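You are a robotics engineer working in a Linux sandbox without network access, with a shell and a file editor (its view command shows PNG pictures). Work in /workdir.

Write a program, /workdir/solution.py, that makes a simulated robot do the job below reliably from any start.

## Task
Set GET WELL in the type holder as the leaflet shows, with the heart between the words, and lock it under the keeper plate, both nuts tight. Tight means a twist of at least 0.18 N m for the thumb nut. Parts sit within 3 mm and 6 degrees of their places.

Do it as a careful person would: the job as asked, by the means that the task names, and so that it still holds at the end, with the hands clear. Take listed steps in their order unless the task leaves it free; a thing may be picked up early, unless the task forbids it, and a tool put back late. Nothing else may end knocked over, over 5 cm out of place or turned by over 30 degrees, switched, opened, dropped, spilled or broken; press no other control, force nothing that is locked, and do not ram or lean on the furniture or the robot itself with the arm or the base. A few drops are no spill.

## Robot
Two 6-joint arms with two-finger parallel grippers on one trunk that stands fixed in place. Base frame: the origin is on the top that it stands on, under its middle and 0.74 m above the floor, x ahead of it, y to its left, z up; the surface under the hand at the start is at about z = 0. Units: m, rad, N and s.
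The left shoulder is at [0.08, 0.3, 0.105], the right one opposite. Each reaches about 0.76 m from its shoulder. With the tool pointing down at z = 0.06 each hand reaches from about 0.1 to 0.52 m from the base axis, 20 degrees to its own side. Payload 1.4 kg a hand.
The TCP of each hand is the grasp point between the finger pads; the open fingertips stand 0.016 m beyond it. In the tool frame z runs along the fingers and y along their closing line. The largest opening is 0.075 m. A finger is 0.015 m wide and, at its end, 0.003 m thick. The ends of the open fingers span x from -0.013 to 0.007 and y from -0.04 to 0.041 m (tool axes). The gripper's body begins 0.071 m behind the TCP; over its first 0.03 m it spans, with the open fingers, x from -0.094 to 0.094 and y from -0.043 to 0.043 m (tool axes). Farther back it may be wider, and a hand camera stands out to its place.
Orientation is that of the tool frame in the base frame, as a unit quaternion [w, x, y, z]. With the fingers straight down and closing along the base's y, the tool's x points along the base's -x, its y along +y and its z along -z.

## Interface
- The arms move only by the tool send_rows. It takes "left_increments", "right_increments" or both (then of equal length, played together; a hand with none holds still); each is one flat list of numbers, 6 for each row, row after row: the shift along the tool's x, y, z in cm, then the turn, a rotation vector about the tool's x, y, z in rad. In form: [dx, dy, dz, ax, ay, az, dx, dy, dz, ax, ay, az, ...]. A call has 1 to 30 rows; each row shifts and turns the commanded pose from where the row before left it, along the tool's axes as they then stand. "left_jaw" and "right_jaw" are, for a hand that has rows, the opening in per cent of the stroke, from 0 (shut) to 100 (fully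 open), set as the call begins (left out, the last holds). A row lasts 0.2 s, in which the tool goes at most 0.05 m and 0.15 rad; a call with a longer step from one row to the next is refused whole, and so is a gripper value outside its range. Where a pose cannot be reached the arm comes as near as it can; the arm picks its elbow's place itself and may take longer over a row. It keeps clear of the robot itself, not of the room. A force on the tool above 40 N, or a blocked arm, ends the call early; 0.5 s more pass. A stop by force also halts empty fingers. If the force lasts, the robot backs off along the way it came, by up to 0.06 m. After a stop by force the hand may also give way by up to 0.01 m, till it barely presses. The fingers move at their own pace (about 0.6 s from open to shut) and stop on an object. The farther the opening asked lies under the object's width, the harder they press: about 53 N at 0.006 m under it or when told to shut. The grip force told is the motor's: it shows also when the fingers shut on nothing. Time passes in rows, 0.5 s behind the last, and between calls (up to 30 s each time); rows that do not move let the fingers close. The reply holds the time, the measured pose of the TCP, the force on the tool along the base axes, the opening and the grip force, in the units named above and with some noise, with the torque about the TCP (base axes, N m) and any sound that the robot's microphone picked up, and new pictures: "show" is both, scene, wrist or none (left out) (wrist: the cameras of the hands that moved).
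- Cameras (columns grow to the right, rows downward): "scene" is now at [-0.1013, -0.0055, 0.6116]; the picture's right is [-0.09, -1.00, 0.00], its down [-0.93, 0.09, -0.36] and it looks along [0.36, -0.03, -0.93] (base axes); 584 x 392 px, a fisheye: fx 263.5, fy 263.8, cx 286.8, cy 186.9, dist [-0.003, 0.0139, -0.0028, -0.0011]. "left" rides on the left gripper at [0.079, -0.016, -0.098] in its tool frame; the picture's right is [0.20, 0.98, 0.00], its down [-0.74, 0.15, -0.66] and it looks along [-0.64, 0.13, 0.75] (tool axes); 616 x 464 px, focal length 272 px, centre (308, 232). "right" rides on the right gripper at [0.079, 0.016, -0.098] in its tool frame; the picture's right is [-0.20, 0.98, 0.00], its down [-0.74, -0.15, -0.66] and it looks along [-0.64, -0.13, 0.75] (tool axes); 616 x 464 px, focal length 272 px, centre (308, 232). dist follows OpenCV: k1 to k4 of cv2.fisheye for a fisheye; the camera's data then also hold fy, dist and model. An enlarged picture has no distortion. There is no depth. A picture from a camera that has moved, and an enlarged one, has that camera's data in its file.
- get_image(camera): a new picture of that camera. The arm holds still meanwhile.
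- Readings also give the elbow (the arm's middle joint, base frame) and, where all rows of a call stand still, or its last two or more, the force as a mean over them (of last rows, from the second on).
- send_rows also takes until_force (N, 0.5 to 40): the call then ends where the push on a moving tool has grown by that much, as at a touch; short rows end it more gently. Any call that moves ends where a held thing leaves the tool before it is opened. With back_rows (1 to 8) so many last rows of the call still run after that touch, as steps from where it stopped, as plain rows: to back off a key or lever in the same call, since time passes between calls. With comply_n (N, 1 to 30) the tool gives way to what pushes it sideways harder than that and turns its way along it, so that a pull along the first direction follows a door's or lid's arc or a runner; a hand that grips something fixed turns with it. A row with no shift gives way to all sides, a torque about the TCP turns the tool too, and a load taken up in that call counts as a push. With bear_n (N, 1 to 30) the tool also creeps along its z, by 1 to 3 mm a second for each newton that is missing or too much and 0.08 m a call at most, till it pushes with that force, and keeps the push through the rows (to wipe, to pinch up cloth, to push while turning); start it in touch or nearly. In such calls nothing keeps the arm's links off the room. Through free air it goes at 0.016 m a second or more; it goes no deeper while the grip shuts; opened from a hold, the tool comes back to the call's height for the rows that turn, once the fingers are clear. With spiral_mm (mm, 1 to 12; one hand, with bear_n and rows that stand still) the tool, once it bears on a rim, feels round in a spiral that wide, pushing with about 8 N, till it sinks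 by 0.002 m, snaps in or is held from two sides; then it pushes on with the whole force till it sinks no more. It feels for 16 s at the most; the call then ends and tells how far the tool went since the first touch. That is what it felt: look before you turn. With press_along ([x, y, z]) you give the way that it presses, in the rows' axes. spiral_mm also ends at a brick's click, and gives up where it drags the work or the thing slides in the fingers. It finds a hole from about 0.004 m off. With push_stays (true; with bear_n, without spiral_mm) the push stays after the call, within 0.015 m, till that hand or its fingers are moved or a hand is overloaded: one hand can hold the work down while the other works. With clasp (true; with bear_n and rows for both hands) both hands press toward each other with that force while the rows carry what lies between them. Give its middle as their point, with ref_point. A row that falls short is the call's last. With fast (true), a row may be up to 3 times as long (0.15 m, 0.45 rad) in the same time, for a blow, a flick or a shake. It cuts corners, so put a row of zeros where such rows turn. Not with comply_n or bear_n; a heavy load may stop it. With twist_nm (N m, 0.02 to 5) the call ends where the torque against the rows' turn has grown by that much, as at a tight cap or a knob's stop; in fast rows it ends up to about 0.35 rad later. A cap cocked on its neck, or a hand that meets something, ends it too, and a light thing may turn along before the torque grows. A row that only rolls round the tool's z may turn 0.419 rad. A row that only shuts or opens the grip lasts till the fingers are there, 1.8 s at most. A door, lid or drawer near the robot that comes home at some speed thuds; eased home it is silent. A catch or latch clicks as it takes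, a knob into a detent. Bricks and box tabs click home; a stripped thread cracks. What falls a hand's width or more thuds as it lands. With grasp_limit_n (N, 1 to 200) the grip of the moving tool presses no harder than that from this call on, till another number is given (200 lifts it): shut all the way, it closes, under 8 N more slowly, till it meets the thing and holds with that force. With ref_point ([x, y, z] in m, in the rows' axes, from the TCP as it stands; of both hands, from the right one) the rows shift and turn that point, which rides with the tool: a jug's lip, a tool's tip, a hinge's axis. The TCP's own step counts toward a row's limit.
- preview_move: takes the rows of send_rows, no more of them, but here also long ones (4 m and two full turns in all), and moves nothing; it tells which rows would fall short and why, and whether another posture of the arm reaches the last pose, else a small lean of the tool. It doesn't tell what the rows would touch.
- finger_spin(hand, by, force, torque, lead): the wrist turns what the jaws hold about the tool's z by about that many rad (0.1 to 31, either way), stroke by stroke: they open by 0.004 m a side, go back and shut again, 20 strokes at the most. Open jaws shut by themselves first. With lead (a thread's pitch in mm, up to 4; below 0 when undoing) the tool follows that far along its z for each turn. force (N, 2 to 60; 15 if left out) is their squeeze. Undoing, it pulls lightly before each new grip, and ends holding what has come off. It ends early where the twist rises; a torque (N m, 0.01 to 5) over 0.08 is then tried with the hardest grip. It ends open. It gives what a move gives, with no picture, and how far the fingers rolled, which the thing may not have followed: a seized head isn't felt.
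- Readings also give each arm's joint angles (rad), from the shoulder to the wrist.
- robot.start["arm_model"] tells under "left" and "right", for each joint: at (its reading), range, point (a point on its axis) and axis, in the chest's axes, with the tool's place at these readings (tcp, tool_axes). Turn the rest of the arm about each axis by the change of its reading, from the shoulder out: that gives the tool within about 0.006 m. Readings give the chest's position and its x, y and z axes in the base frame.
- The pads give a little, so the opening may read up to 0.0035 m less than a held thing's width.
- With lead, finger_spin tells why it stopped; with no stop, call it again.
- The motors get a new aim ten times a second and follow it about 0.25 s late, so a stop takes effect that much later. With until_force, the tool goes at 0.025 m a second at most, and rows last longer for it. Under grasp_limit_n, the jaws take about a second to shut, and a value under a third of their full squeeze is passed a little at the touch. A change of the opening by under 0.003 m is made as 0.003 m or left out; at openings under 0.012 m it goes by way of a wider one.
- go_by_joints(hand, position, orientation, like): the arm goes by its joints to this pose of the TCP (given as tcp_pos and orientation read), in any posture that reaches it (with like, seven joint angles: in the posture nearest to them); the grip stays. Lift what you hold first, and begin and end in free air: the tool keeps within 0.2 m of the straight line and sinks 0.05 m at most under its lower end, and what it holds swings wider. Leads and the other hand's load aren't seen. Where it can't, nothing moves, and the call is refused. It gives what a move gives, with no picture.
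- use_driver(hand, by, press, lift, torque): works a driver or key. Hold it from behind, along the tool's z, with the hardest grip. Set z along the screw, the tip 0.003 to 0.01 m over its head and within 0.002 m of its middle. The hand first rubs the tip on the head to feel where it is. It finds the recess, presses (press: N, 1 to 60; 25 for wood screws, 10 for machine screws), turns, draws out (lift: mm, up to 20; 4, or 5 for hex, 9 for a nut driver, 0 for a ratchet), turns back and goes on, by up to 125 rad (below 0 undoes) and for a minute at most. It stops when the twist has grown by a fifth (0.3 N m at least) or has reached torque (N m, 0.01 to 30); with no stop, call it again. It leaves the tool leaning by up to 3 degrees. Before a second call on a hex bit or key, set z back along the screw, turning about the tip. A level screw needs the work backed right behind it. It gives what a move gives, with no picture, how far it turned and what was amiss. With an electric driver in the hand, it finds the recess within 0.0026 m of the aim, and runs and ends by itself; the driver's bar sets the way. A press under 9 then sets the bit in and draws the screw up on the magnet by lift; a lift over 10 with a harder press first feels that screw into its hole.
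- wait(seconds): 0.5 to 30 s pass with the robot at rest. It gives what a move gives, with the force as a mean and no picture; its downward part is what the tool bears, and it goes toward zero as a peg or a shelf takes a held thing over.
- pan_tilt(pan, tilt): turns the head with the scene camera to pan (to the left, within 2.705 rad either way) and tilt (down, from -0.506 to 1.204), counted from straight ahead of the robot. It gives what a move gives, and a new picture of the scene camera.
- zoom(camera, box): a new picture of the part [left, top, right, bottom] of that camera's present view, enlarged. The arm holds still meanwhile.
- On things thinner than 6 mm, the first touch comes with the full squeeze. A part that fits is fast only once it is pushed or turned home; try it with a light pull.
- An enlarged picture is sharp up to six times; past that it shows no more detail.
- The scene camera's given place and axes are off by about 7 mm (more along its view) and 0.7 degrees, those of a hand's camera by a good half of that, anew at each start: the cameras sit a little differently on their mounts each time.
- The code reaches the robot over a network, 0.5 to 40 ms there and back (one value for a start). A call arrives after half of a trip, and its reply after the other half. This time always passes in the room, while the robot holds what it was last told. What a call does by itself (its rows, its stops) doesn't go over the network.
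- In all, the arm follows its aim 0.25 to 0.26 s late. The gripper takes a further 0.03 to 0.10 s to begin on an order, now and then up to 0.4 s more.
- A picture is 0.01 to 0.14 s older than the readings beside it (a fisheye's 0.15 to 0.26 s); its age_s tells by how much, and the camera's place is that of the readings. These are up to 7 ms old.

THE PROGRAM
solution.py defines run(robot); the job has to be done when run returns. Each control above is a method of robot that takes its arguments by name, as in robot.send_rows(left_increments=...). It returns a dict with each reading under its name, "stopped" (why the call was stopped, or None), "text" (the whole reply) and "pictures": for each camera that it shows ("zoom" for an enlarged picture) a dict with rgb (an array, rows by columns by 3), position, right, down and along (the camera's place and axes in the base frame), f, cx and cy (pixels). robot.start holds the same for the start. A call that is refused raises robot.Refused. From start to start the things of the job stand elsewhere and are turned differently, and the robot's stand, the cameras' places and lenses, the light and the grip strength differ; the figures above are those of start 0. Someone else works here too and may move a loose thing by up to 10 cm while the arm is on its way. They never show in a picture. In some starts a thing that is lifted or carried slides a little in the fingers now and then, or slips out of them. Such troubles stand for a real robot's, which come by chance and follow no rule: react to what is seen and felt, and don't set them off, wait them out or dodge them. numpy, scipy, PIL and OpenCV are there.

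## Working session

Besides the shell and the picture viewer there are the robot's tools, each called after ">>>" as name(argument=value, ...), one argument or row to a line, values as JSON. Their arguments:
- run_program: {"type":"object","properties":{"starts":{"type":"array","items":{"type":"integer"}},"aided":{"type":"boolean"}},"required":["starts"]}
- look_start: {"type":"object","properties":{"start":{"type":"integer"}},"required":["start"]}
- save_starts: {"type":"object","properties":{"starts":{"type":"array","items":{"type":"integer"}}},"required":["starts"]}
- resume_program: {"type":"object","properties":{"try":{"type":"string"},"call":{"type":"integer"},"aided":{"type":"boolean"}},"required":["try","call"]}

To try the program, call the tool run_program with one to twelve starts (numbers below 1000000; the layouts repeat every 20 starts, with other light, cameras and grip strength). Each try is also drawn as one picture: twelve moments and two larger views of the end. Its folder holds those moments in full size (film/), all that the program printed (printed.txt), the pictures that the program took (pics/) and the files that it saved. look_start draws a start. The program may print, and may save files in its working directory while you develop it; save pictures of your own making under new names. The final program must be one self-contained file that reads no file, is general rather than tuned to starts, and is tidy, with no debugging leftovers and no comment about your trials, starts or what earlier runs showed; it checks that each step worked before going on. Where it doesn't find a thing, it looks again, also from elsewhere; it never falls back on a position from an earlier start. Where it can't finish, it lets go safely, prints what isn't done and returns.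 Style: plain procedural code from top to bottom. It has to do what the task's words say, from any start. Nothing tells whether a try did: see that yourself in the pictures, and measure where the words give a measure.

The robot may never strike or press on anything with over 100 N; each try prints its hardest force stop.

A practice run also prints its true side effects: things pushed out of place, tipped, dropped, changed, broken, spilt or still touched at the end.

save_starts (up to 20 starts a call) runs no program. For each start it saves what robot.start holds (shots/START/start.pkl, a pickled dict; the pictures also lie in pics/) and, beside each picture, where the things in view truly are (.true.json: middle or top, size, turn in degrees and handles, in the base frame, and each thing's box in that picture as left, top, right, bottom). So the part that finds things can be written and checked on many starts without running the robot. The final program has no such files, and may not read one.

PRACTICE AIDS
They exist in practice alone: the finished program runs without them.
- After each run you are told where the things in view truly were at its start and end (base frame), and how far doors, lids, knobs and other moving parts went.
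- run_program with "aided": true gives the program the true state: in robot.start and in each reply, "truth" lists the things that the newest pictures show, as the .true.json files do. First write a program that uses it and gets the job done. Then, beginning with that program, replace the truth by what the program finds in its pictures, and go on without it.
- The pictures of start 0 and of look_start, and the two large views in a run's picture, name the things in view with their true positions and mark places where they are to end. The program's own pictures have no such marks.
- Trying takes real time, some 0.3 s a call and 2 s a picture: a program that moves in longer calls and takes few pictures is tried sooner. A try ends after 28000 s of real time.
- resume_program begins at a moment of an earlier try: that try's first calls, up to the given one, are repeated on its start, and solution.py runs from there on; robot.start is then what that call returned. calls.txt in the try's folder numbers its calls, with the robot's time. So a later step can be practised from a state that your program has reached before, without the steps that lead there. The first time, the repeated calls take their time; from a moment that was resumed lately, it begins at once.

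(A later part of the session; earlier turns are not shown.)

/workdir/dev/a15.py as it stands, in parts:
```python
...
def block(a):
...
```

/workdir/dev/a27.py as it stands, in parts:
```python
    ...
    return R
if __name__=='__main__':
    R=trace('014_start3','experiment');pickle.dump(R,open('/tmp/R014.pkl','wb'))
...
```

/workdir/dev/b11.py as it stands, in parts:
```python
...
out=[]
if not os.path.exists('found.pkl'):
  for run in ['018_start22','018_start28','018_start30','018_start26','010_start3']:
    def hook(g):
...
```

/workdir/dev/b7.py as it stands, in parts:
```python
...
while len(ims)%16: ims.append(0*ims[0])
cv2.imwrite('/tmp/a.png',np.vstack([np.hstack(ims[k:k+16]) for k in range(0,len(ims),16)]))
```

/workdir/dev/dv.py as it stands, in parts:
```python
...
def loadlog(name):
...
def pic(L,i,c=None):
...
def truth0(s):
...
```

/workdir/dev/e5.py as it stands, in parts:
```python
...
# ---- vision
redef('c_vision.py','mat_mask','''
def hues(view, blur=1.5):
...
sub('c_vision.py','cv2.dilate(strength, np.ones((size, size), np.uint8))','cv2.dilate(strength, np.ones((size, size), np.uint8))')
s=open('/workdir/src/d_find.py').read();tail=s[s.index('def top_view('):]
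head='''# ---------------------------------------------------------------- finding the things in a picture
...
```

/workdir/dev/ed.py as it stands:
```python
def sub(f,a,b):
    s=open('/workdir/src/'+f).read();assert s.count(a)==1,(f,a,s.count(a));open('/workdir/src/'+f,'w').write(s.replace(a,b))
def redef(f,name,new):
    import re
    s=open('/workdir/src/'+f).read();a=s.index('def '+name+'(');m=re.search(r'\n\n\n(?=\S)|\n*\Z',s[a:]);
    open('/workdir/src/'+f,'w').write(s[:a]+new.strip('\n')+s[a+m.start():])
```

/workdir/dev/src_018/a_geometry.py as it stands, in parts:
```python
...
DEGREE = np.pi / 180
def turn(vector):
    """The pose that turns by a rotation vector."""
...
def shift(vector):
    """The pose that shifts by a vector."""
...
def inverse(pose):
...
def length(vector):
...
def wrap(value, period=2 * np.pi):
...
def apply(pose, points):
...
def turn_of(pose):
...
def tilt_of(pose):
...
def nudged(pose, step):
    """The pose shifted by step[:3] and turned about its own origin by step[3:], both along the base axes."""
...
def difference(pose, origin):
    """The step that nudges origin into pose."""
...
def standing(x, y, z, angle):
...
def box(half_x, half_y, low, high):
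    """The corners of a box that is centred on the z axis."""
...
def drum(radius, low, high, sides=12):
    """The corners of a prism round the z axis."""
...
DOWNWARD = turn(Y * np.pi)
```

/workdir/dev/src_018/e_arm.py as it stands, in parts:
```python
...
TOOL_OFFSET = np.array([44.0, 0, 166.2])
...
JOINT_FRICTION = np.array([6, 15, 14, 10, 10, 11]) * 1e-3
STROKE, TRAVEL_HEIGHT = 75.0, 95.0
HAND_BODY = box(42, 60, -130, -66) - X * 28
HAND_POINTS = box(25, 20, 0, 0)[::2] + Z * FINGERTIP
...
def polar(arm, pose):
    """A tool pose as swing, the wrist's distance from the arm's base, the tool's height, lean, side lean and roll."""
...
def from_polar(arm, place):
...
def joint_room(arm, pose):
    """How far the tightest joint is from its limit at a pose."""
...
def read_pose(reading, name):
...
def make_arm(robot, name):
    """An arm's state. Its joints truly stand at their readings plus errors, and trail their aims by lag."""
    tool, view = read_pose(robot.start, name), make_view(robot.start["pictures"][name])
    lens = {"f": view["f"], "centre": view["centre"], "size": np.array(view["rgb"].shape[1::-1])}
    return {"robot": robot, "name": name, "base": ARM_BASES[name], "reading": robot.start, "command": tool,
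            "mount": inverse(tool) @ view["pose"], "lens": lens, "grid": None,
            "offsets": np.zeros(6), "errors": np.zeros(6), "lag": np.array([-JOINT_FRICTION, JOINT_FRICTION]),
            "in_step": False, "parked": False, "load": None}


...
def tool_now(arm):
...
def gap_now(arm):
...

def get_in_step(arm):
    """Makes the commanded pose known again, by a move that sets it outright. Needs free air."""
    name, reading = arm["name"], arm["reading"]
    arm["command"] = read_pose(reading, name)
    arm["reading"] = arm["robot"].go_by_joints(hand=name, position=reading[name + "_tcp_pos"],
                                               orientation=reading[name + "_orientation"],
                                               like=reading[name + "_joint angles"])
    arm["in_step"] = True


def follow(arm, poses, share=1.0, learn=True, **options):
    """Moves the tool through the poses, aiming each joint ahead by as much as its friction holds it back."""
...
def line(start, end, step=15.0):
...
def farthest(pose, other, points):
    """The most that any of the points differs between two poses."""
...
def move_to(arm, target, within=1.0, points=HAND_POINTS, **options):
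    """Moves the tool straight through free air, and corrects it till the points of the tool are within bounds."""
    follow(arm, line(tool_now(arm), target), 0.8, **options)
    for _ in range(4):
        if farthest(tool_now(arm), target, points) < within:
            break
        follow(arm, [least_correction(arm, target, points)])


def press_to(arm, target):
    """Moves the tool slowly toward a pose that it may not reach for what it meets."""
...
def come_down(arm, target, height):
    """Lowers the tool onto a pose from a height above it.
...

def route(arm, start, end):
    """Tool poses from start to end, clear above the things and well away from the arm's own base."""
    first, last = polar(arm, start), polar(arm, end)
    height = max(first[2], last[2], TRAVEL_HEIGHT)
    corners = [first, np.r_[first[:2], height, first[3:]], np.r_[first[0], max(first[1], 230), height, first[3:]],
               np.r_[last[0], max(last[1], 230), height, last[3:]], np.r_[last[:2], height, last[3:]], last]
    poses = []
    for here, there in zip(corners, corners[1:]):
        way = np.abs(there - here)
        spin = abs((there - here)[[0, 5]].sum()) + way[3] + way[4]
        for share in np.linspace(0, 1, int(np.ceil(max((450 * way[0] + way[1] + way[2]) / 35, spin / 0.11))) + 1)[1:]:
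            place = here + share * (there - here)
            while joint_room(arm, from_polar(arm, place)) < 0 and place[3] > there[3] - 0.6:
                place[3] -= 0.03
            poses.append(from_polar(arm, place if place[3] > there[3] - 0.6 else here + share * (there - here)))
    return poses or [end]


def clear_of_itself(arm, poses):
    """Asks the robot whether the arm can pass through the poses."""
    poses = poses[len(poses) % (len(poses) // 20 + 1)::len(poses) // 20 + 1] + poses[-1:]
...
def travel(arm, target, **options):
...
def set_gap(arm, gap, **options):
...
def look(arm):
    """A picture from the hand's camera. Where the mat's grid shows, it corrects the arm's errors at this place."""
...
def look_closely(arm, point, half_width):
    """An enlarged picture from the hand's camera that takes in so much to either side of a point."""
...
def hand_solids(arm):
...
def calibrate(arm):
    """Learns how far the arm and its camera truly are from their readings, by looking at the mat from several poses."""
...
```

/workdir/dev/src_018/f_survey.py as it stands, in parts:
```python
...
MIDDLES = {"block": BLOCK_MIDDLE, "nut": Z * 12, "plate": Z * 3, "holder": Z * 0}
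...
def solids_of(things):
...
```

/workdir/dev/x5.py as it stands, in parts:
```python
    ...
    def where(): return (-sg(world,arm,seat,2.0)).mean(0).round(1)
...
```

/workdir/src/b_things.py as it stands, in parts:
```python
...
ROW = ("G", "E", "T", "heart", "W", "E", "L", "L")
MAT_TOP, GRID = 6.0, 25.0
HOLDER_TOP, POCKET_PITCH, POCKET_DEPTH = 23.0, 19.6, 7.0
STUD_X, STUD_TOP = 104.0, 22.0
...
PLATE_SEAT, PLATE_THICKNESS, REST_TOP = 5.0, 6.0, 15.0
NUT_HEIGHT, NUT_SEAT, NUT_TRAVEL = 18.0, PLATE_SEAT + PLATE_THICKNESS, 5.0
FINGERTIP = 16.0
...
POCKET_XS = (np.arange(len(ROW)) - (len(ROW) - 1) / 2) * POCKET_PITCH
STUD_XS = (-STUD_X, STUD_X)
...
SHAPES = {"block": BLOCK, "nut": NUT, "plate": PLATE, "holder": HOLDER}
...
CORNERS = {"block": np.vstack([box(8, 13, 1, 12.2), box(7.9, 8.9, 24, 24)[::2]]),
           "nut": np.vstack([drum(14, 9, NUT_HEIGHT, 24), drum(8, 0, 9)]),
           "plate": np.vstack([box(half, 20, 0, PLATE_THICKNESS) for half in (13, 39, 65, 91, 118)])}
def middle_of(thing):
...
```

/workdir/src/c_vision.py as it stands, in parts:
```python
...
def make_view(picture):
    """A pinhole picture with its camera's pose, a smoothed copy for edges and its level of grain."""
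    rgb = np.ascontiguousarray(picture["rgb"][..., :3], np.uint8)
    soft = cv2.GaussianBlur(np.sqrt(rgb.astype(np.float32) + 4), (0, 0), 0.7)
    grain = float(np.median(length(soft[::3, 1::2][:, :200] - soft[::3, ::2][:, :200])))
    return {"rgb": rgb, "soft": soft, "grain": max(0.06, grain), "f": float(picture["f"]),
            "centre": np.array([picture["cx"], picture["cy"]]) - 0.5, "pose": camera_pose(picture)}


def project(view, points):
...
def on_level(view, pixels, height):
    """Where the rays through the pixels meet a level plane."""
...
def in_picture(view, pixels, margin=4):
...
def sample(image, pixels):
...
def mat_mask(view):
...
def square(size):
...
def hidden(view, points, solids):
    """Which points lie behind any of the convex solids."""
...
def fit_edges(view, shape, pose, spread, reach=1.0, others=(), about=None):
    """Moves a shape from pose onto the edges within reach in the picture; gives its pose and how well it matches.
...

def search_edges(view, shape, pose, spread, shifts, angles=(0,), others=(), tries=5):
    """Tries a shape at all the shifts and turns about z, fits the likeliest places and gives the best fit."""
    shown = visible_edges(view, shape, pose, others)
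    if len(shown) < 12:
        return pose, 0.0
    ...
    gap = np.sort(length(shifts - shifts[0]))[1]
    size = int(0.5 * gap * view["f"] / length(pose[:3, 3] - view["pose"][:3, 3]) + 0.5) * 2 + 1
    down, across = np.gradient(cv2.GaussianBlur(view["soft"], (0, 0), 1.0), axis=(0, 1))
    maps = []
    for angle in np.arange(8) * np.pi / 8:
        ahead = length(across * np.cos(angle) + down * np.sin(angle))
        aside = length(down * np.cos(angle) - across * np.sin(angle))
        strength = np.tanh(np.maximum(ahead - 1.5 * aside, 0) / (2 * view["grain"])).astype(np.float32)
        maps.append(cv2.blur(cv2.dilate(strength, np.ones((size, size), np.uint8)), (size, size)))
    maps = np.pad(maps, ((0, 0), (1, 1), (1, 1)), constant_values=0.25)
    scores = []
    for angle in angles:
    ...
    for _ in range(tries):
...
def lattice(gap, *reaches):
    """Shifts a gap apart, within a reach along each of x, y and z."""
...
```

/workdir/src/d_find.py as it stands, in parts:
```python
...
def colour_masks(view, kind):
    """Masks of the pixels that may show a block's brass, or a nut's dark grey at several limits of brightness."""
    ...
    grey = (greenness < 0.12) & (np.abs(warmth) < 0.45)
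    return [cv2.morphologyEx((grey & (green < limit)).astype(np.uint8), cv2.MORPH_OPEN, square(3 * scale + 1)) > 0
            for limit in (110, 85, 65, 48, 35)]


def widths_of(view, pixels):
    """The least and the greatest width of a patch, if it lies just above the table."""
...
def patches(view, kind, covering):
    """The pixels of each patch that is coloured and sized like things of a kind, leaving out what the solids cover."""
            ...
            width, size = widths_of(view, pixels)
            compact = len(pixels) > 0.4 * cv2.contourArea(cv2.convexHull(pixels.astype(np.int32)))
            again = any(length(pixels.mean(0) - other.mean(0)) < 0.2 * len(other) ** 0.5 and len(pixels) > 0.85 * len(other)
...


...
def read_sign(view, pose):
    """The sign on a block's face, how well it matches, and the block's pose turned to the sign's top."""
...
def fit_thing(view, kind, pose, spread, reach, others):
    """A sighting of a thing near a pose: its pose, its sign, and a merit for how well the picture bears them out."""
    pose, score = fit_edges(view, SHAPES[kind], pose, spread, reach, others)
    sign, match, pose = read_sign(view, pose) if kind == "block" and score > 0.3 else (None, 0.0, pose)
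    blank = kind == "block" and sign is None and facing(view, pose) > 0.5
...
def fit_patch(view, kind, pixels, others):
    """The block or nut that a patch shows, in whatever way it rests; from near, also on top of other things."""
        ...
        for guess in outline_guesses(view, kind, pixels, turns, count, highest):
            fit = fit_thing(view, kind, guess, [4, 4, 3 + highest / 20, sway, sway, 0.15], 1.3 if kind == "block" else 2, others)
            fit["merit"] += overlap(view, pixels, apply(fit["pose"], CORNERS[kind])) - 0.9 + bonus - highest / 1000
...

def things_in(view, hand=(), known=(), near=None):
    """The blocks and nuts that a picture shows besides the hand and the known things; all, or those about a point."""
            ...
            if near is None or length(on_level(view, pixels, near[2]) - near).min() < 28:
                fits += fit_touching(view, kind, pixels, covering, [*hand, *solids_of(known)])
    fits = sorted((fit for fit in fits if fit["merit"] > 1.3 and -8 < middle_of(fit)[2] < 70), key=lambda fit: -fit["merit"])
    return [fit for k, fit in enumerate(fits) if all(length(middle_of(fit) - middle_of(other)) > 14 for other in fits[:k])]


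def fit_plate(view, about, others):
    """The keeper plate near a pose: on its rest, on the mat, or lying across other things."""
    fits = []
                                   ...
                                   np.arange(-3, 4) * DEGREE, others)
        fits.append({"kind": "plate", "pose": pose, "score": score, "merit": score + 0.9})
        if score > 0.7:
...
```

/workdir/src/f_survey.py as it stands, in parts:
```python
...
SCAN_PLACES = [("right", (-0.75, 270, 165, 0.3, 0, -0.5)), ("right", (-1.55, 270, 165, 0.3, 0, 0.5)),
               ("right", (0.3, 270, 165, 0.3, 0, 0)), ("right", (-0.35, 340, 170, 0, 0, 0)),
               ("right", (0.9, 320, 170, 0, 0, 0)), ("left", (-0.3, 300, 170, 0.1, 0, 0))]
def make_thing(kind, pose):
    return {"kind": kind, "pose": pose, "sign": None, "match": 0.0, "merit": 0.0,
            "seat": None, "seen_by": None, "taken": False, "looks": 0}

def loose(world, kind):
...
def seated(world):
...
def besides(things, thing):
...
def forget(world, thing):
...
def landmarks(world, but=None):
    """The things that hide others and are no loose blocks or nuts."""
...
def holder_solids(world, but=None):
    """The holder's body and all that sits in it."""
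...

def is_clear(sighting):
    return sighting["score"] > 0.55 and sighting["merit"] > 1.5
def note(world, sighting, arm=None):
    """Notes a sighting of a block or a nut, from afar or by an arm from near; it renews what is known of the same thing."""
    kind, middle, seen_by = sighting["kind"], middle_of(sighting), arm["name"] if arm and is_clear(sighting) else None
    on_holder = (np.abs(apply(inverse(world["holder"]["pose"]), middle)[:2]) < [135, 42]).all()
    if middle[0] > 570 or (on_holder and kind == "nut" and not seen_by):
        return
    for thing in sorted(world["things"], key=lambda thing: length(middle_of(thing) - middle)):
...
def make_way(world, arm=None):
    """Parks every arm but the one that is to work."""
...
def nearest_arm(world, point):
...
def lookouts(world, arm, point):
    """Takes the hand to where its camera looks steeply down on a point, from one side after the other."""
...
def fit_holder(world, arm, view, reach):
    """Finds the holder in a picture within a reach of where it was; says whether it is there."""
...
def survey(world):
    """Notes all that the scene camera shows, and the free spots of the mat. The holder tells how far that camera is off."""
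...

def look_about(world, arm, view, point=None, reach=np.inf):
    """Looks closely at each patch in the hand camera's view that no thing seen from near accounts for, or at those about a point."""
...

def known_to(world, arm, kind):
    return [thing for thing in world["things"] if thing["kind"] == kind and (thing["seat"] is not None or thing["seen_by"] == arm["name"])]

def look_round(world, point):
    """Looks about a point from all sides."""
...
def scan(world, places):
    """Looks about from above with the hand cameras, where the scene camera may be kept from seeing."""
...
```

```bash
cd /workdir/dev && python - <<'E'
from ed import *
sub('d_find.py','''    return [cv2.morphologyEx((grey & (green < limit)).astype(np.uint8), cv2.MORPH_OPEN, square(3 * scale + 1)) > 0
''','''    return [cv2.morphologyEx((green < np.where(grey, limit, 0.3 * limit)).astype(np.uint8), cv2.MORPH_OPEN, square(3 * scale + 1)) > 0
''')
sub('d_find.py','len(pixels) > 0.4 * cv2.contourArea','len(pixels) > 0.2 * cv2.contourArea')
E
timeout 560 python b11.py 2>&1 | cut -c1-220 | tail -60
```

```text
221
start22 45 scene lost [] got ['n:None [ 327 -178   14] t1 m1.44'] 0.2s
start22 249 scene lost [] got ['n:None [ 327 -178   16] t0 m1.44'] 0.3s
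start22 250 scene lost [] got ['b:E [315 -22  17] t1 m2.02', 'b:G [313  -1  18] t1 m2.00'] 2.8s
start22 251 scene lost [] got ['b:E [315 -22  17] t1 m2.04', 'b:G [313  -1  18] t1 m2.00'] 1.9s
start22 293 scene lost ['b:None [ 321 -285   17] t16 m1.41'] got ['b:C [ 327 -288   14] t0 m2.03', 'n:None [ 326 -178   15] t0 m1.36'] 1.6s
start22 295 scene lost [] got ['b:E [315 -22  17] t1 m2.02', 'b:G [313  -1  18] t1 m2.00'] 1.4s
start22 303 scene lost [] got ['n:None [ 363 -890   18] t92 m1.31'] 0.2s
start22 309 scene lost [] got ['b:C [ 327 -289   15] t0 m1.64', 'b:None [ 296 -268   17] t103 m1.57', 'n:None [ 328 -178   15] t1 m1.49'] 1.3s
start22 310 scene lost [] got ['b:E [315 -22  17] t1 m2.03', 'b:G [313  -1  18] t1 m2.02'] 1.4s
start22 311 scene lost [] got ['b:E [315 -22  17] t1 m2.04', 'b:G [313  -1  18] t1 m1.99'] 1.5s
start28 45 scene lost [] got ['n:None [ 296 -256   17] t57 m1.32'] 0.4s
start28 192 near lost [] got ['b:T [90 71 13] t0 m2.24'] 0.1s
start28 237 near lost [] got ['b:L [340  15  17] t1 m2.12'] 0.1s
start28 251 scene lost [] got ['n:None [ 343 -890   18] t90 m1.33'] 0.2s
start28 257 scene lost [] got ['n:None [ 663 -222   17] t54 m1.31', 'n:None [ 296 -256   18] t57 m1.30'] 0.3s
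start28 258 scene lost [] got ['b:G [ 317 -117   16] t1 m1.98', 'b:E [ 316 -138   14] t1 m1.94'] 1.6s
start28 269 near lost ['b:T [168  23  16] t108 m1.93'] got ['b:T [171  24  15] t109 m2.14'] 0.3s
start28 501 scene lost [] got ['n:None [ 293 -295   15] t1 m1.35', 'n:None [ 663 -222   17] t54 m1.30'] 0.2s
start30 41 scene lost [] got ['n:None [232 -92  15] t0 m1.36'] 0.1s
start30 45 scene lost [] got ['n:None [ 263 -308   17] t1 m1.33'] 0.3s
start30 46 scene lost [] got ['n:None [234 -93  16] t60 m1.33'] 0.4s
start30 48 scene lost [] got ['n:None [300 433  17] t91 m1.33'] 0.3s
start26 44 scene lost ['b:heart [ 272 -513   14] t0 m1.96'] got ['b:heart [ 269 -510   17] t12 m1.97'] 0.9s
start26 45 scene lost [] got ['n:None [ 324 -315   10] t180 m1.32'] 0.6s
start26 95 near lost ['b:G [ 315 -274   19] t1 m1.68'] got ['b:G [ 315 -270   27] t1 m1.98'] 1.0s
_start3 552 near lost ['n:None [401 142  17] t0 m1.42', 'n:None [401 142  17] t0 m1.43'] got [] 1.2s
_start3 934 near lost [] got ['n:None [308 -31  54] t1 m1.37'] 0.7s
71.24703097343445
```

```bash
cd /workdir/dev && cat > b12.py <<'E'
from dv import *
out=pickle.load(open('found.pkl','rb'));ims=[]
for run,call in [('010_start3',552),('010_start3',820),('010_start3',934)]:
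    o=[o for o in out if o['run']==run and o['call']==call][0];v=make_view(pic(loadlog(run),call));v['pose']=o['pose']
    kind='nut'
    im=cv2.resize((255*(v['rgb'][:,:,::-1]/255)**.6).astype('u1'),(300,226));ms=colour_masks(v,kind)
    row=[im]+[cv2.resize(np.dstack([m*255]*3).astype('u1'),(300,226)) for m in ms]
    ims.append(np.hstack(row))
    for p in patches(v,kind,o['others']):
        f=fit_patch(v,kind,p,o['others']);print(run,call,len(p),p.mean(0),widths_of(v,p),middle_of(f),tilt_of(f['pose'])/DEGREE,f['score'],f['merit'])
cv2.imwrite('/tmp/a.png',np.vstack(ims))
E
python b12.py
```

```text
010_start3 552 44344 [321.078 190.807] [29.687 30.384] [383.527 119.579  35.087] 90.94737799175303 0.3420984824119268 1.1905147937445795
010_start3 552 32866 [315.856 207.982] [26.722 30.354] [398.616 139.55   19.272] 2.5715328983910473 0.3700713838296986 1.2766555422455401
010_start3 552 21152 [293.958 232.515] [16.529 29.241] [412.181 155.19    7.729] 179.88635696695076 0.41521542491756785 1.0861866930616453
010_start3 820 48191 [304.222 193.493] [32.847 46.901] [317.397 -37.967  62.918] 103.55144232791525 0.3085561171998048 1.0137085756628434
010_start3 820 31907 [311.529 188.528] [32.743 36.048] [313.85  -36.546  57.515] 90.55422675182811 0.3351019497006086 1.1391974141080887
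010_start3 820 18449 [314.923 177.078] [23.521 31.725] [307.214 -12.68   15.987] 57.21618007392558 0.3558963584770808 1.1727414188576342
010_start3 934 30598 [280.696 213.245] [32.402 34.402] [308.464 -30.535  53.795] 1.084359485421526 0.46180283547913525 1.3710463219288578
010_start3 934 25255 [272.    216.632] [29.567 31.411] [313.68  -24.214  46.454] 88.58040482124503 0.41695017777779847 1.2831891621865001
```

View /tmp/a.png

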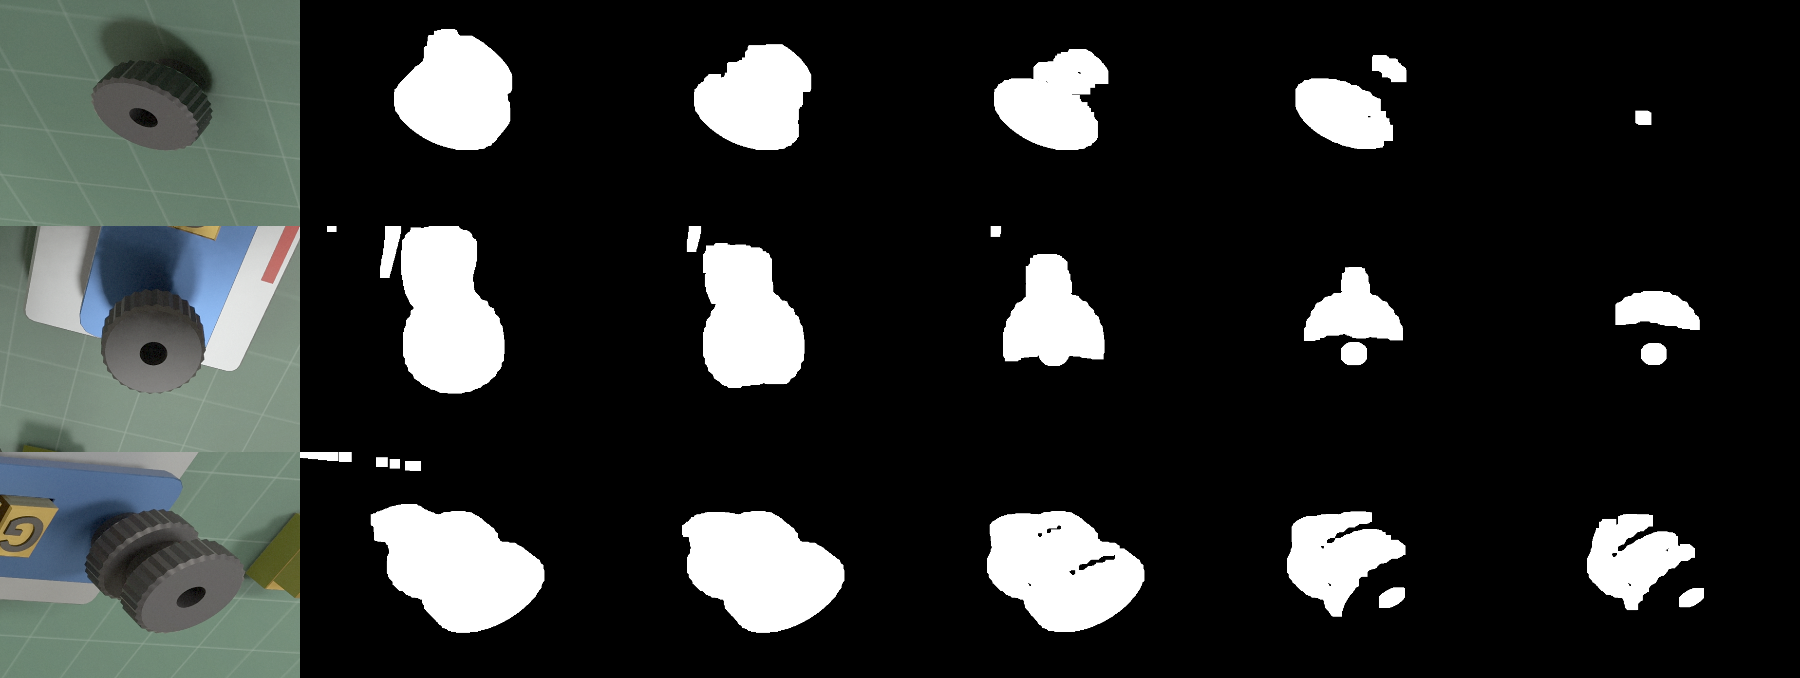

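```bash
cd /workdir/dev && python - <<'E'
from ed import *
sub('d_find.py','''    return [cv2.morphologyEx((green < np.where(grey, limit, 0.3 * limit)).astype(np.uint8), cv2.MORPH_OPEN, square(3 * scale + 1)) > 0
            for limit in (110, 85, 65, 48, 35)]
''','''    masks = [green < np.where(grey, limit, share * limit) for share in (0, 0.3) for limit in (110, 80, 58, 42)]
    return [cv2.morphologyEx(mask.astype(np.uint8), cv2.MORPH_OPEN, square(3 * scale + 1)) > 0 for mask in masks]
''')
sub('d_find.py','''    pose, score = fit_edges(view, SHAPES[kind], pose, spread, reach, others)
    sign,''','''    if reach > 3:
        pose, score = search_edges(view, SHAPES[kind], pose, spread, lattice(2, reach, reach, 0), others=others, tries=2)
    else:
        pose, score = fit_edges(view, SHAPES[kind], pose, spread, reach, others)
    sign,''')
sub('d_find.py','''1.3 if kind == "block" else 2, others)''','''1.3 if kind == "block" else 8, others)''')
sub('c_vision.py','''def search_edges(''','''def edge_maps(view, size):
    """For eight directions, how strong an edge lies within so many pixels of each pixel."""
    if size not in view["maps"]:
        down, across = np.gradient(cv2.GaussianBlur(view["soft"], (0, 0), 1.0), axis=(0, 1))
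        maps = []
        for angle in np.arange(8) * np.pi / 8:
            ahead = length(across * np.cos(angle) + down * np.sin(angle))
            aside = length(down * np.cos(angle) - across * np.sin(angle))
            strength = np.tanh(np.maximum(ahead - 1.5 * aside, 0) / (2 * view["grain"])).astype(np.float32)
            maps.append(cv2.blur(cv2.dilate(strength, np.ones((size, size), np.uint8)), (size, size)))
        view["maps"][size] = np.pad(maps, ((0, 0), (1, 1), (1, 1)), constant_values=0.25)
    return view["maps"][size]


def search_edges(''')
sub('c_vision.py','''    size = int(0.5 * gap * view["f"] / length(pose[:3, 3] - view["pose"][:3, 3]) + 0.5) * 2 + 1
    down, across = np.gradient(cv2.GaussianBlur(view["soft"], (0, 0), 1.0), axis=(0, 1))
    maps = []
    for angle in np.arange(8) * np.pi / 8:
        ahead = length(across * np.cos(angle) + down * np.sin(angle))
        aside = length(down * np.cos(angle) - across * np.sin(angle))
        strength = np.tanh(np.maximum(ahead - 1.5 * aside, 0) / (2 * view["grain"])).astype(np.float32)
        maps.append(cv2.blur(cv2.dilate(strength, np.ones((size, size), np.uint8)), (size, size)))
    maps = np.pad(maps, ((0, 0), (1, 1), (1, 1)), constant_values=0.25)
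''','''    maps = edge_maps(view, int(0.5 * gap * view["f"] / length(pose[:3, 3] - view["pose"][:3, 3]) + 0.5) * 2 + 1)
''')
sub('c_vision.py','''"grain": max(0.06, grain), "f"''','''"grain": max(0.06, grain), "maps": {}, "f"''')
E
timeout 560 python b11.py 2>&1 | cut -c1-220 | tail -60; python b12.py
```

```text
221
start22 45 scene lost [] got ['n:None [ 327 -177   14] t1 m1.50'] 0.5s
start22 249 scene lost [] got ['n:None [ 328 -177   15] t1 m1.47'] 0.5s
start22 250 scene lost [] got ['b:E [315 -22  17] t1 m2.02', 'b:G [313  -1  18] t1 m2.00'] 2.4s
start22 251 scene lost [] got ['b:E [315 -22  17] t1 m2.04', 'b:G [313  -1  18] t1 m2.00'] 1.7s
start22 287 scene lost [] got ['n:None [ 361 -895   18] t90 m1.56'] 0.4s
start22 293 scene lost ['b:None [ 321 -285   17] t16 m1.41'] got ['b:C [ 327 -288   14] t0 m2.03', 'n:None [ 331 -179   10] t179 m1.34'] 1.8s
start22 295 scene lost [] got ['b:E [315 -22  17] t1 m2.02', 'b:G [313  -1  18] t1 m2.00'] 1.5s
start22 309 scene lost [] got ['b:C [ 327 -289   15] t0 m1.64', 'b:None [ 296 -268   17] t103 m1.57', 'n:None [ 327 -177   16] t1 m1.49'] 1.6s
start22 310 scene lost [] got ['b:E [315 -22  17] t1 m2.03', 'b:G [313  -1  18] t1 m2.02'] 1.3s
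start22 311 scene lost [] got ['b:E [315 -22  17] t1 m2.04', 'b:G [313  -1  18] t1 m1.99'] 1.5s
start28 43 scene lost [] got ['n:None [254 455  15] t52 m1.32'] 0.4s
start28 48 scene lost [] got ['n:None [254 454  16] t51 m1.30'] 0.4s
start28 192 near lost [] got ['b:T [90 71 13] t0 m2.24'] 0.1s
start28 237 near lost [] got ['b:L [340  15  17] t1 m2.12'] 0.2s
start28 258 scene lost [] got ['b:G [ 317 -117   16] t1 m1.98', 'b:E [ 316 -138   14] t1 m1.94'] 1.6s
start28 269 near lost ['b:T [168  23  16] t108 m1.93'] got ['b:T [171  24  15] t109 m2.14'] 0.3s
start30 41 scene lost [] got ['n:None [231 -92  15] t1 m1.40'] 0.3s
start30 48 scene lost [] got ['n:None [300 433  16] t94 m1.40'] 0.6s
start26 44 scene lost ['b:heart [ 272 -513   14] t0 m1.96'] got ['b:heart [ 269 -510   17] t12 m1.97'] 1.0s
start26 95 near lost ['b:G [ 315 -274   19] t1 m1.68'] got ['b:G [ 315 -270   27] t1 m1.98'] 1.0s
_start3 820 near lost [] got ['n:None [311 -25  50] t0 m1.78'] 1.8s
_start3 822 near lost [] got ['n:None [311 -25  50] t0 m1.78'] 2.4s
_start3 823 near lost [] got ['n:None [311 -25  50] t0 m1.78'] 1.6s
_start3 911 scene lost [] got ['n:None [330 -32  16] t56 m1.32'] 0.4s
_start3 912 scene lost [] got ['n:None [332 -33  18] t54 m1.36'] 0.4s
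_start3 927 scene lost [] got ['n:None [331 -32  17] t56 m1.34'] 0.4s
_start3 928 scene lost [] got ['n:None [331 -30  17] t56 m1.37'] 0.4s
_start3 934 near lost [] got ['n:None [310 -28  51] t1 m1.38'] 1.5s
_start3 940 near lost [] got ['n:None [311 -24  66] t0 m1.48'] 1.4s
96.09456634521484
010_start3 552 22748 [298.432 234.315] [16.741 30.433] [401.293 142.556  16.864] 0.12983314312095615 0.8136128715070411 1.5085196154768492
010_start3 552 44344 [321.078 190.807] [29.687 30.384] [400.771 141.964  17.428] 0.06055867640310153 0.8158043954311183 1.6246470124906258
010_start3 552 36929 [320.496 203.161] [28.477 29.86 ] [400.838 142.035  17.36 ] 0.036606731082725656 0.8148357913336706 1.711530414885326
010_start3 820 35521 [314.805 238.704] [33.933 34.26 ] [310.886 -24.623  49.659] 0.05890782068094985 0.7821763172601445 1.7759675630513903
010_start3 820 21998 [314.817 204.567] [24.363 33.121] [308.41  -18.146  35.697] 44.736452078667796 0.3018302448027412 1.1396541097016375
010_start3 820 14733 [316.093 174.167] [19.542 30.44 ] [307.079 -13.759  16.647] 64.54488760790264 0.3103087004296313 1.07098036686046
010_start3 934 44026 [307.683 239.857] [39.31  41.411] [307.859 -29.774  52.679] 0.9093341253699518 0.3588338240867506 1.0152354341725711
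010_start3 934 27601 [276.812 217.413] [29.521 31.74 ] [309.744 -27.596  50.93 ] 0.8412935731755282 0.5085701423158303 1.3800398450910232
```

```bash
cd /workdir && cat > src/g_plan.py <<'E'
# ---------------------------------------------------------------- choosing grips and places

MOST_LEAN, HOVER, SWEEP = 38 * DEGREE, 45.0, 1.75
PLAY, CRAMPED_PLAY = 7.0, 3.5
ALIKE = {"block": [np.eye(4)], "plate": [np.eye(4), turn(Z * np.pi)],
         "nut": [turn(Z * angle) for angle in np.arange(0, 360, 30) * DEGREE]}
LEANS = np.arange(-180, 180) * DEGREE
LEANING = np.array([DOWNWARD @ turn(Y * lean) for lean in LEANS])
BODY_POINTS = np.array(list(itertools.product(np.linspace(-94, 94, 11), np.linspace(-60, 60, 7), (-71, -101))))


def on_floor(kind, pose):
    """The pose shifted so that the thing touches the level zero, with its middle over the origin."""
    return shift(-np.r_[apply(pose, MIDDLES[kind])[:2], apply(pose, CORNERS[kind])[:, 2].min()]) @ pose


def laying(kind, held):
    """How to lay a held thing down as upright as may be: the cost, its pose when let go and the pose it tips into."""
    poses, each = LEANING @ held, np.arange(len(LEANS))
    heights = -(poses[:, 2, :3] @ (CORNERS[kind] - MIDDLES[kind]).T).min(1)
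    ends = (each + np.argmin([np.roll(heights, 1), heights, np.roll(heights, -1)], 0) - 1) % len(each)
    for _ in range(8):
        ends = ends[ends]
    falls, tilts = np.abs(wrap(LEANS[ends] - LEANS)), np.arccos(np.clip(poses[ends, 2, 2], -1, 1))
    costs = 5 * tilts + 1.5 * falls + 8 * np.maximum(falls - 0.3, 0) + 0.5 * np.abs(LEANS)
    best = np.where(np.abs(LEANS) <= MOST_LEAN, costs, np.inf).argmin()
    return costs[best], on_floor(kind, poses[best]), on_floor(kind, poses[ends[best]])


def make_grip(kind, width, tip, spin, lean, cost=0.0, depth=0.0):
    """A way to hold a thing: the tool comes from above, spun by a rotation vector and leaning about its closing line."""
    tool = shift(tip) @ turn(spin * DEGREE) @ turn(X * np.pi) @ turn(Y * lean * DEGREE) @ shift(Z * (depth - FINGERTIP))
    return {"tool": tool, "width": width, "cost": cost, "relay": 6 + laying(kind, inverse(tool))[0]}


# With the first grips a thing can be set in its place; the others serve to lay it ready for those.
SETTING_GRIPS = {
    "block": [make_grip("block", 18, (2.5 * np.cos(spin * DEGREE), 0, 15.3), Z * spin, lean, abs(lean) / 10 + spin / 180)
              for spin, lean in ((0, 0), (0, -12), (180, 0), (180, -12), (180, 12))],
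    "plate": [make_grip("plate", 40, (ahead, 0, low), Z * 0, lean, abs(lean) / 10 + abs(ahead - 38) / 10 + low + 2.5)
              for ahead in (38, 0) for low in (-2.5, 1.0) for lean in (0, -15, 15)],
    "nut": [make_grip("nut", 28, (0, 0, 8.5), Z * 0, 0)]}
FETCHING_GRIPS = {
    "block": [make_grip("block", 18, (0, 0, 15 + abs(lean) / 12), Z * spin, lean) for spin in (0, 180) for lean in range(-36, 37, 6)]
    + [make_grip("block", 26, (0, 0, 8.5), Z * spin, lean, 0.3, 2) for spin in (0, 180) for lean in range(48, 313, 6)]
    + [make_grip("block", 16, (0, 0, 12), Z * spin, lean, 0.1, 3) for spin in (90, -90) for lean in range(0, 360, 6)]
    + [make_grip("block", 25, (0, 0, 12.8), X * spin, lean, 1.5, 2) for spin in (90, -90) for lean in range(0, 360, 15)],
    "plate": [make_grip("plate", 40, (ahead, 0, low), Z * 0, lean, abs(ahead) / 30 + low / 2 + 1.25)
              for ahead in range(-60, 61, 30) for low in (-2.5, 1.0, 2.5) for lean in range(-30, 31, 15)],
    "nut": [make_grip("nut", 28, (0, 0, 13.5), Z * 0, lean, (4.5 - depth) / 2, depth)
            for depth in (4.5, 0.5) for lean in range(0, 360, 9)]}


def hand_outline(gap):
    """Points on the fingers, the gripper's body and the camera, in the tool's frame."""
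    levels = ((16, -6, 3), (10, -12, 3.5), (4, -17, 5), (-8, -26, 7), (-25, -37, 14), (-50, -50, 28))
    fingers = [(x, side * (gap / 2 + y), z) for z, back, thick in levels for x in np.linspace(back, 6, 5)
               for y in (0, thick) for side in (-1, 1)]
    return np.vstack([fingers, HAND_BODY, box(15, 35, -115, -75) + X * 80])


def clearance(points, things):
    """The least distance of the points from the things."""
    least = np.inf
    for thing in things:
        local = apply(inverse(thing["pose"]), points)
        for corners in SHAPES[thing["kind"]]["solids"]:
            least = min(least, length(local - np.clip(local, corners.min(0), corners.max(0))).min())
    return least


def hover_over(tool):
    return tool @ shift(-Z * HOVER)


def lean_of(tool):
    return np.pi - tilt_of(tool)


def is_doubtful(thing):
    return not thing["seen_by"] and thing["merit"] < 1.6


def obstacles(world, thing):
    return [other for other in besides(world["things"], thing) if other["kind"] in ("holder", "plate") or not is_doubtful(other)]


def effort(arm, tool, gap, things, least_free=1.5):
    """How awkward it is to bring the hand to a pose between the things; infinite where it can't be done."""
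    room = min(joint_room(arm, tool), joint_room(arm, hover_over(tool)))
    if lean_of(tool) > MOST_LEAN + 0.1 or room < 0.02:
        return np.inf
    points, body = apply(tool, hand_outline(gap)), apply(tool, BODY_POINTS)
    from_base, from_pole = length((points - arm["base"])[:, :2]).min(), length(points[:, :2]).min()
    forearm_from_pole = length(np.linspace(arm["base"], apply(tool, -TOOL_OFFSET), 16)[:, :2]).min()
    near = [thing for thing in things if length(middle_of(thing) - tool[:3, 3]) < (290 if thing["kind"] in ("holder", "plate") else 180)]
    free = min(clearance(np.vstack([points, points - 15 * tool[:3, 2]]), near), body[:, 2].min() - MAT_TOP - 4,
               clearance(body, near) - 9 if body[:, 2].min() < 75 else np.inf)
    if free < least_free or from_base < 55 or from_pole < 45 or forearm_from_pole < 28 or polar(arm, tool)[1] < 110:
        return np.inf
    failures = sum(farthest(tool, other, HAND_BODY) < 22 for other in arm["failed"])
    return (lean_of(tool) ** 2 * 4 + max(0.3 - room, 0) * 8 + max(8 - free, 0) * 0.4 + 2.5 * failures
            + max(110 - min(from_base, from_pole), 0) * 0.03 + max(70 - forearm_from_pole, 0) * 0.15)


def picking_effort(world, arm, thing, pose, grip, play=PLAY):
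    """The effort to take a thing at a pose with a grip and so much play on either side, with the fingertips off the floor."""
    tool = pose @ grip["tool"]
    if lean_of(tool) > MOST_LEAN + 0.1:
        return np.inf
    floor = apply(pose, CORNERS[thing["kind"]])[:, 2].min()
    tips = apply(tool, box(6, grip["width"] / 2 + play, FINGERTIP, FINGERTIP))
    if tips[:, 2].min() < min(floor, MAT_TOP) - 1:
        return np.inf
    return grip["cost"] + effort(arm, tool, grip["width"] + 2 * play, obstacles(world, thing), 1.5 if play == PLAY else 0.3)


def rolled_to(world, arm, seat, on_nut, roll):
    """A nut's seat, turned about the stud till the wrist that holds the nut so stands at a roll."""
    for _ in range(6):
        seat = seat @ turn(Z * wrap(roll - polar(arm, world["holder"]["pose"] @ seat @ on_nut)[5]))
    return seat


def stroke(world, arm, seat, on_nut, rolls):
    """The tool's poses that turn a nut on its stud through the wrist's rolls."""
    return [world["holder"]["pose"] @ rolled_to(world, arm, seat, on_nut, roll) @ on_nut for roll in rolls]


def best_seating(world, arm, kind, seat, on_thing):
    """The least effort to seat a thing that the tool holds so, and the seat turned to suit."""
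    seats = [seat @ alike for alike in ALIKE[kind]]
    if kind == "nut":
        seats = [rolled_to(world, arm, seat, on_thing, 1.3)]
        if min(joint_room(arm, tool) for tool in stroke(world, arm, seat, on_thing, np.linspace(-SWEEP, SWEEP, 7))) < 0.08:
            return np.inf, seat
    return min(((effort(arm, world["holder"]["pose"] @ way @ on_thing, 30, []), way) for way in seats), key=lambda way: way[0])


def cheapest_first(ways):
    return sorted((way for way in ways if way[0] < np.inf), key=lambda way: way[0])


def setting_grips(world, kind, seat):
    """The arms and grips with which a thing can be seated, each with its cost."""
    ways = cheapest_first((best_seating(world, arm, kind, seat, grip["tool"])[0] + 12 * (name == "left" and kind != "nut"), arm, grip)
                          for name, arm in world["arms"].items() for grip in SETTING_GRIPS[kind])
    if not ways:
        raise RuntimeError(f"no hand reaches the place for the {kind}")
    return ways


def all_grips(world, kind, seat):
    """The arms and grips to take a thing with, each with its cost; without a seat only those to lay it down again."""
    setting = [] if seat is None else setting_grips(world, kind, seat)
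    ahead = setting[0][0] if setting else 0
    return cheapest_first(setting + [(ahead + grip["relay"] + 3 * (name == "left"), arm, grip)
                                     for name, arm in world["arms"].items() for grip in FETCHING_GRIPS[kind]])


def ways_to_take(world, thing, pose, grips, play, margin):
    """The ways to take a thing at a pose, each as cost, arm, grip and the thing's pose, up to a margin above the cheapest."""
    ways, least = [], np.inf
    for (cost, arm, grip), alike in itertools.product(grips, ALIKE[thing["kind"]]):
        if cost > least + margin:
            break
        ways.append((cost + picking_effort(world, arm, thing, pose @ alike, grip, play), arm, grip, pose @ alike))
        least = min(least, ways[-1][0])
    return cheapest_first(ways)


def can_get_to(arm, tool):
    return clear_of_itself(arm, route(arm, tool_now(arm), hover_over(tool)) + [tool])


def choose_grip(world, thing, seat):
    """The arm, the grip and its play to pick a thing up with, or None; turns a symmetrical thing's pose to suit."""
    grips = all_grips(world, thing["kind"], seat)
    for play in (PLAY, CRAMPED_PLAY):
        ways = []
        for cost, arm, grip, pose in ways_to_take(world, thing, thing["pose"], grips, play, 10):
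            away = np.abs(polar(arm, pose @ grip["tool"]) - polar(arm, tool_now(arm)))[3:].sum()
            ways.append((cost + 0.3 * away + arm["parked"], arm, grip, pose))
        for _, arm, grip, pose in cheapest_first(ways)[:25]:
            make_way(world, arm)
            if can_get_to(arm, pose @ grip["tool"]):
                thing["pose"] = pose
                return arm, grip, play
    return None


def choose_spot(world, arm, seat):
    """A pose on a free part of the mat in which to let go of the arm's load, from where it is best taken on to its seat."""
    load = arm["load"]
    kind, others, (_, laid, resting) = load["kind"], besides(world["things"], load), laying(load["kind"], load["held"])
    grips, here = all_grips(world, kind, seat), load["pose"][:3, 3]
    spots = sorted(world["spots"], key=lambda spot: 0.15 * length(spot - here)
                   + max(abs(length(spot - hand["base"]) - 290) for hand in (arm, grips[0][1])))
    spots, ways = [spot for spot in spots if clearance(spot[None] + Z * 12, others) > 35], []
    for some in (spots[:60:4], spots[60:300:12]):
        for spot, angle in itertools.product(some, np.arange(0, 360, 30) * DEGREE):
            ground = standing(*spot, angle)
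            cost = effort(arm, ground @ laid @ inverse(load["held"]), load["width"] + 2 * PLAY, others)
            if cost < np.inf and clearance(apply(ground @ laid, CORNERS[kind]), others) > 15:
                onward = ways_to_take(world, load, ground @ resting, grips, PLAY, -1)
                ways.append((cost + 0.004 * length(spot - here) + (onward[0][0] - grips[0][0] if onward else 50), ground @ laid))
        if ways and min(way[0] for way in ways) < (8 if tilt_of(resting) < 0.5 else 22):
            break
    for _, pose in cheapest_first(ways)[:12]:
        if can_get_to(arm, pose @ inverse(load["held"])):
            return pose
    raise RuntimeError(f"there is no free spot to lay a {kind} down")


E
cat > src/h_task.py <<'E'
# ---------------------------------------------------------------- picking up and laying down

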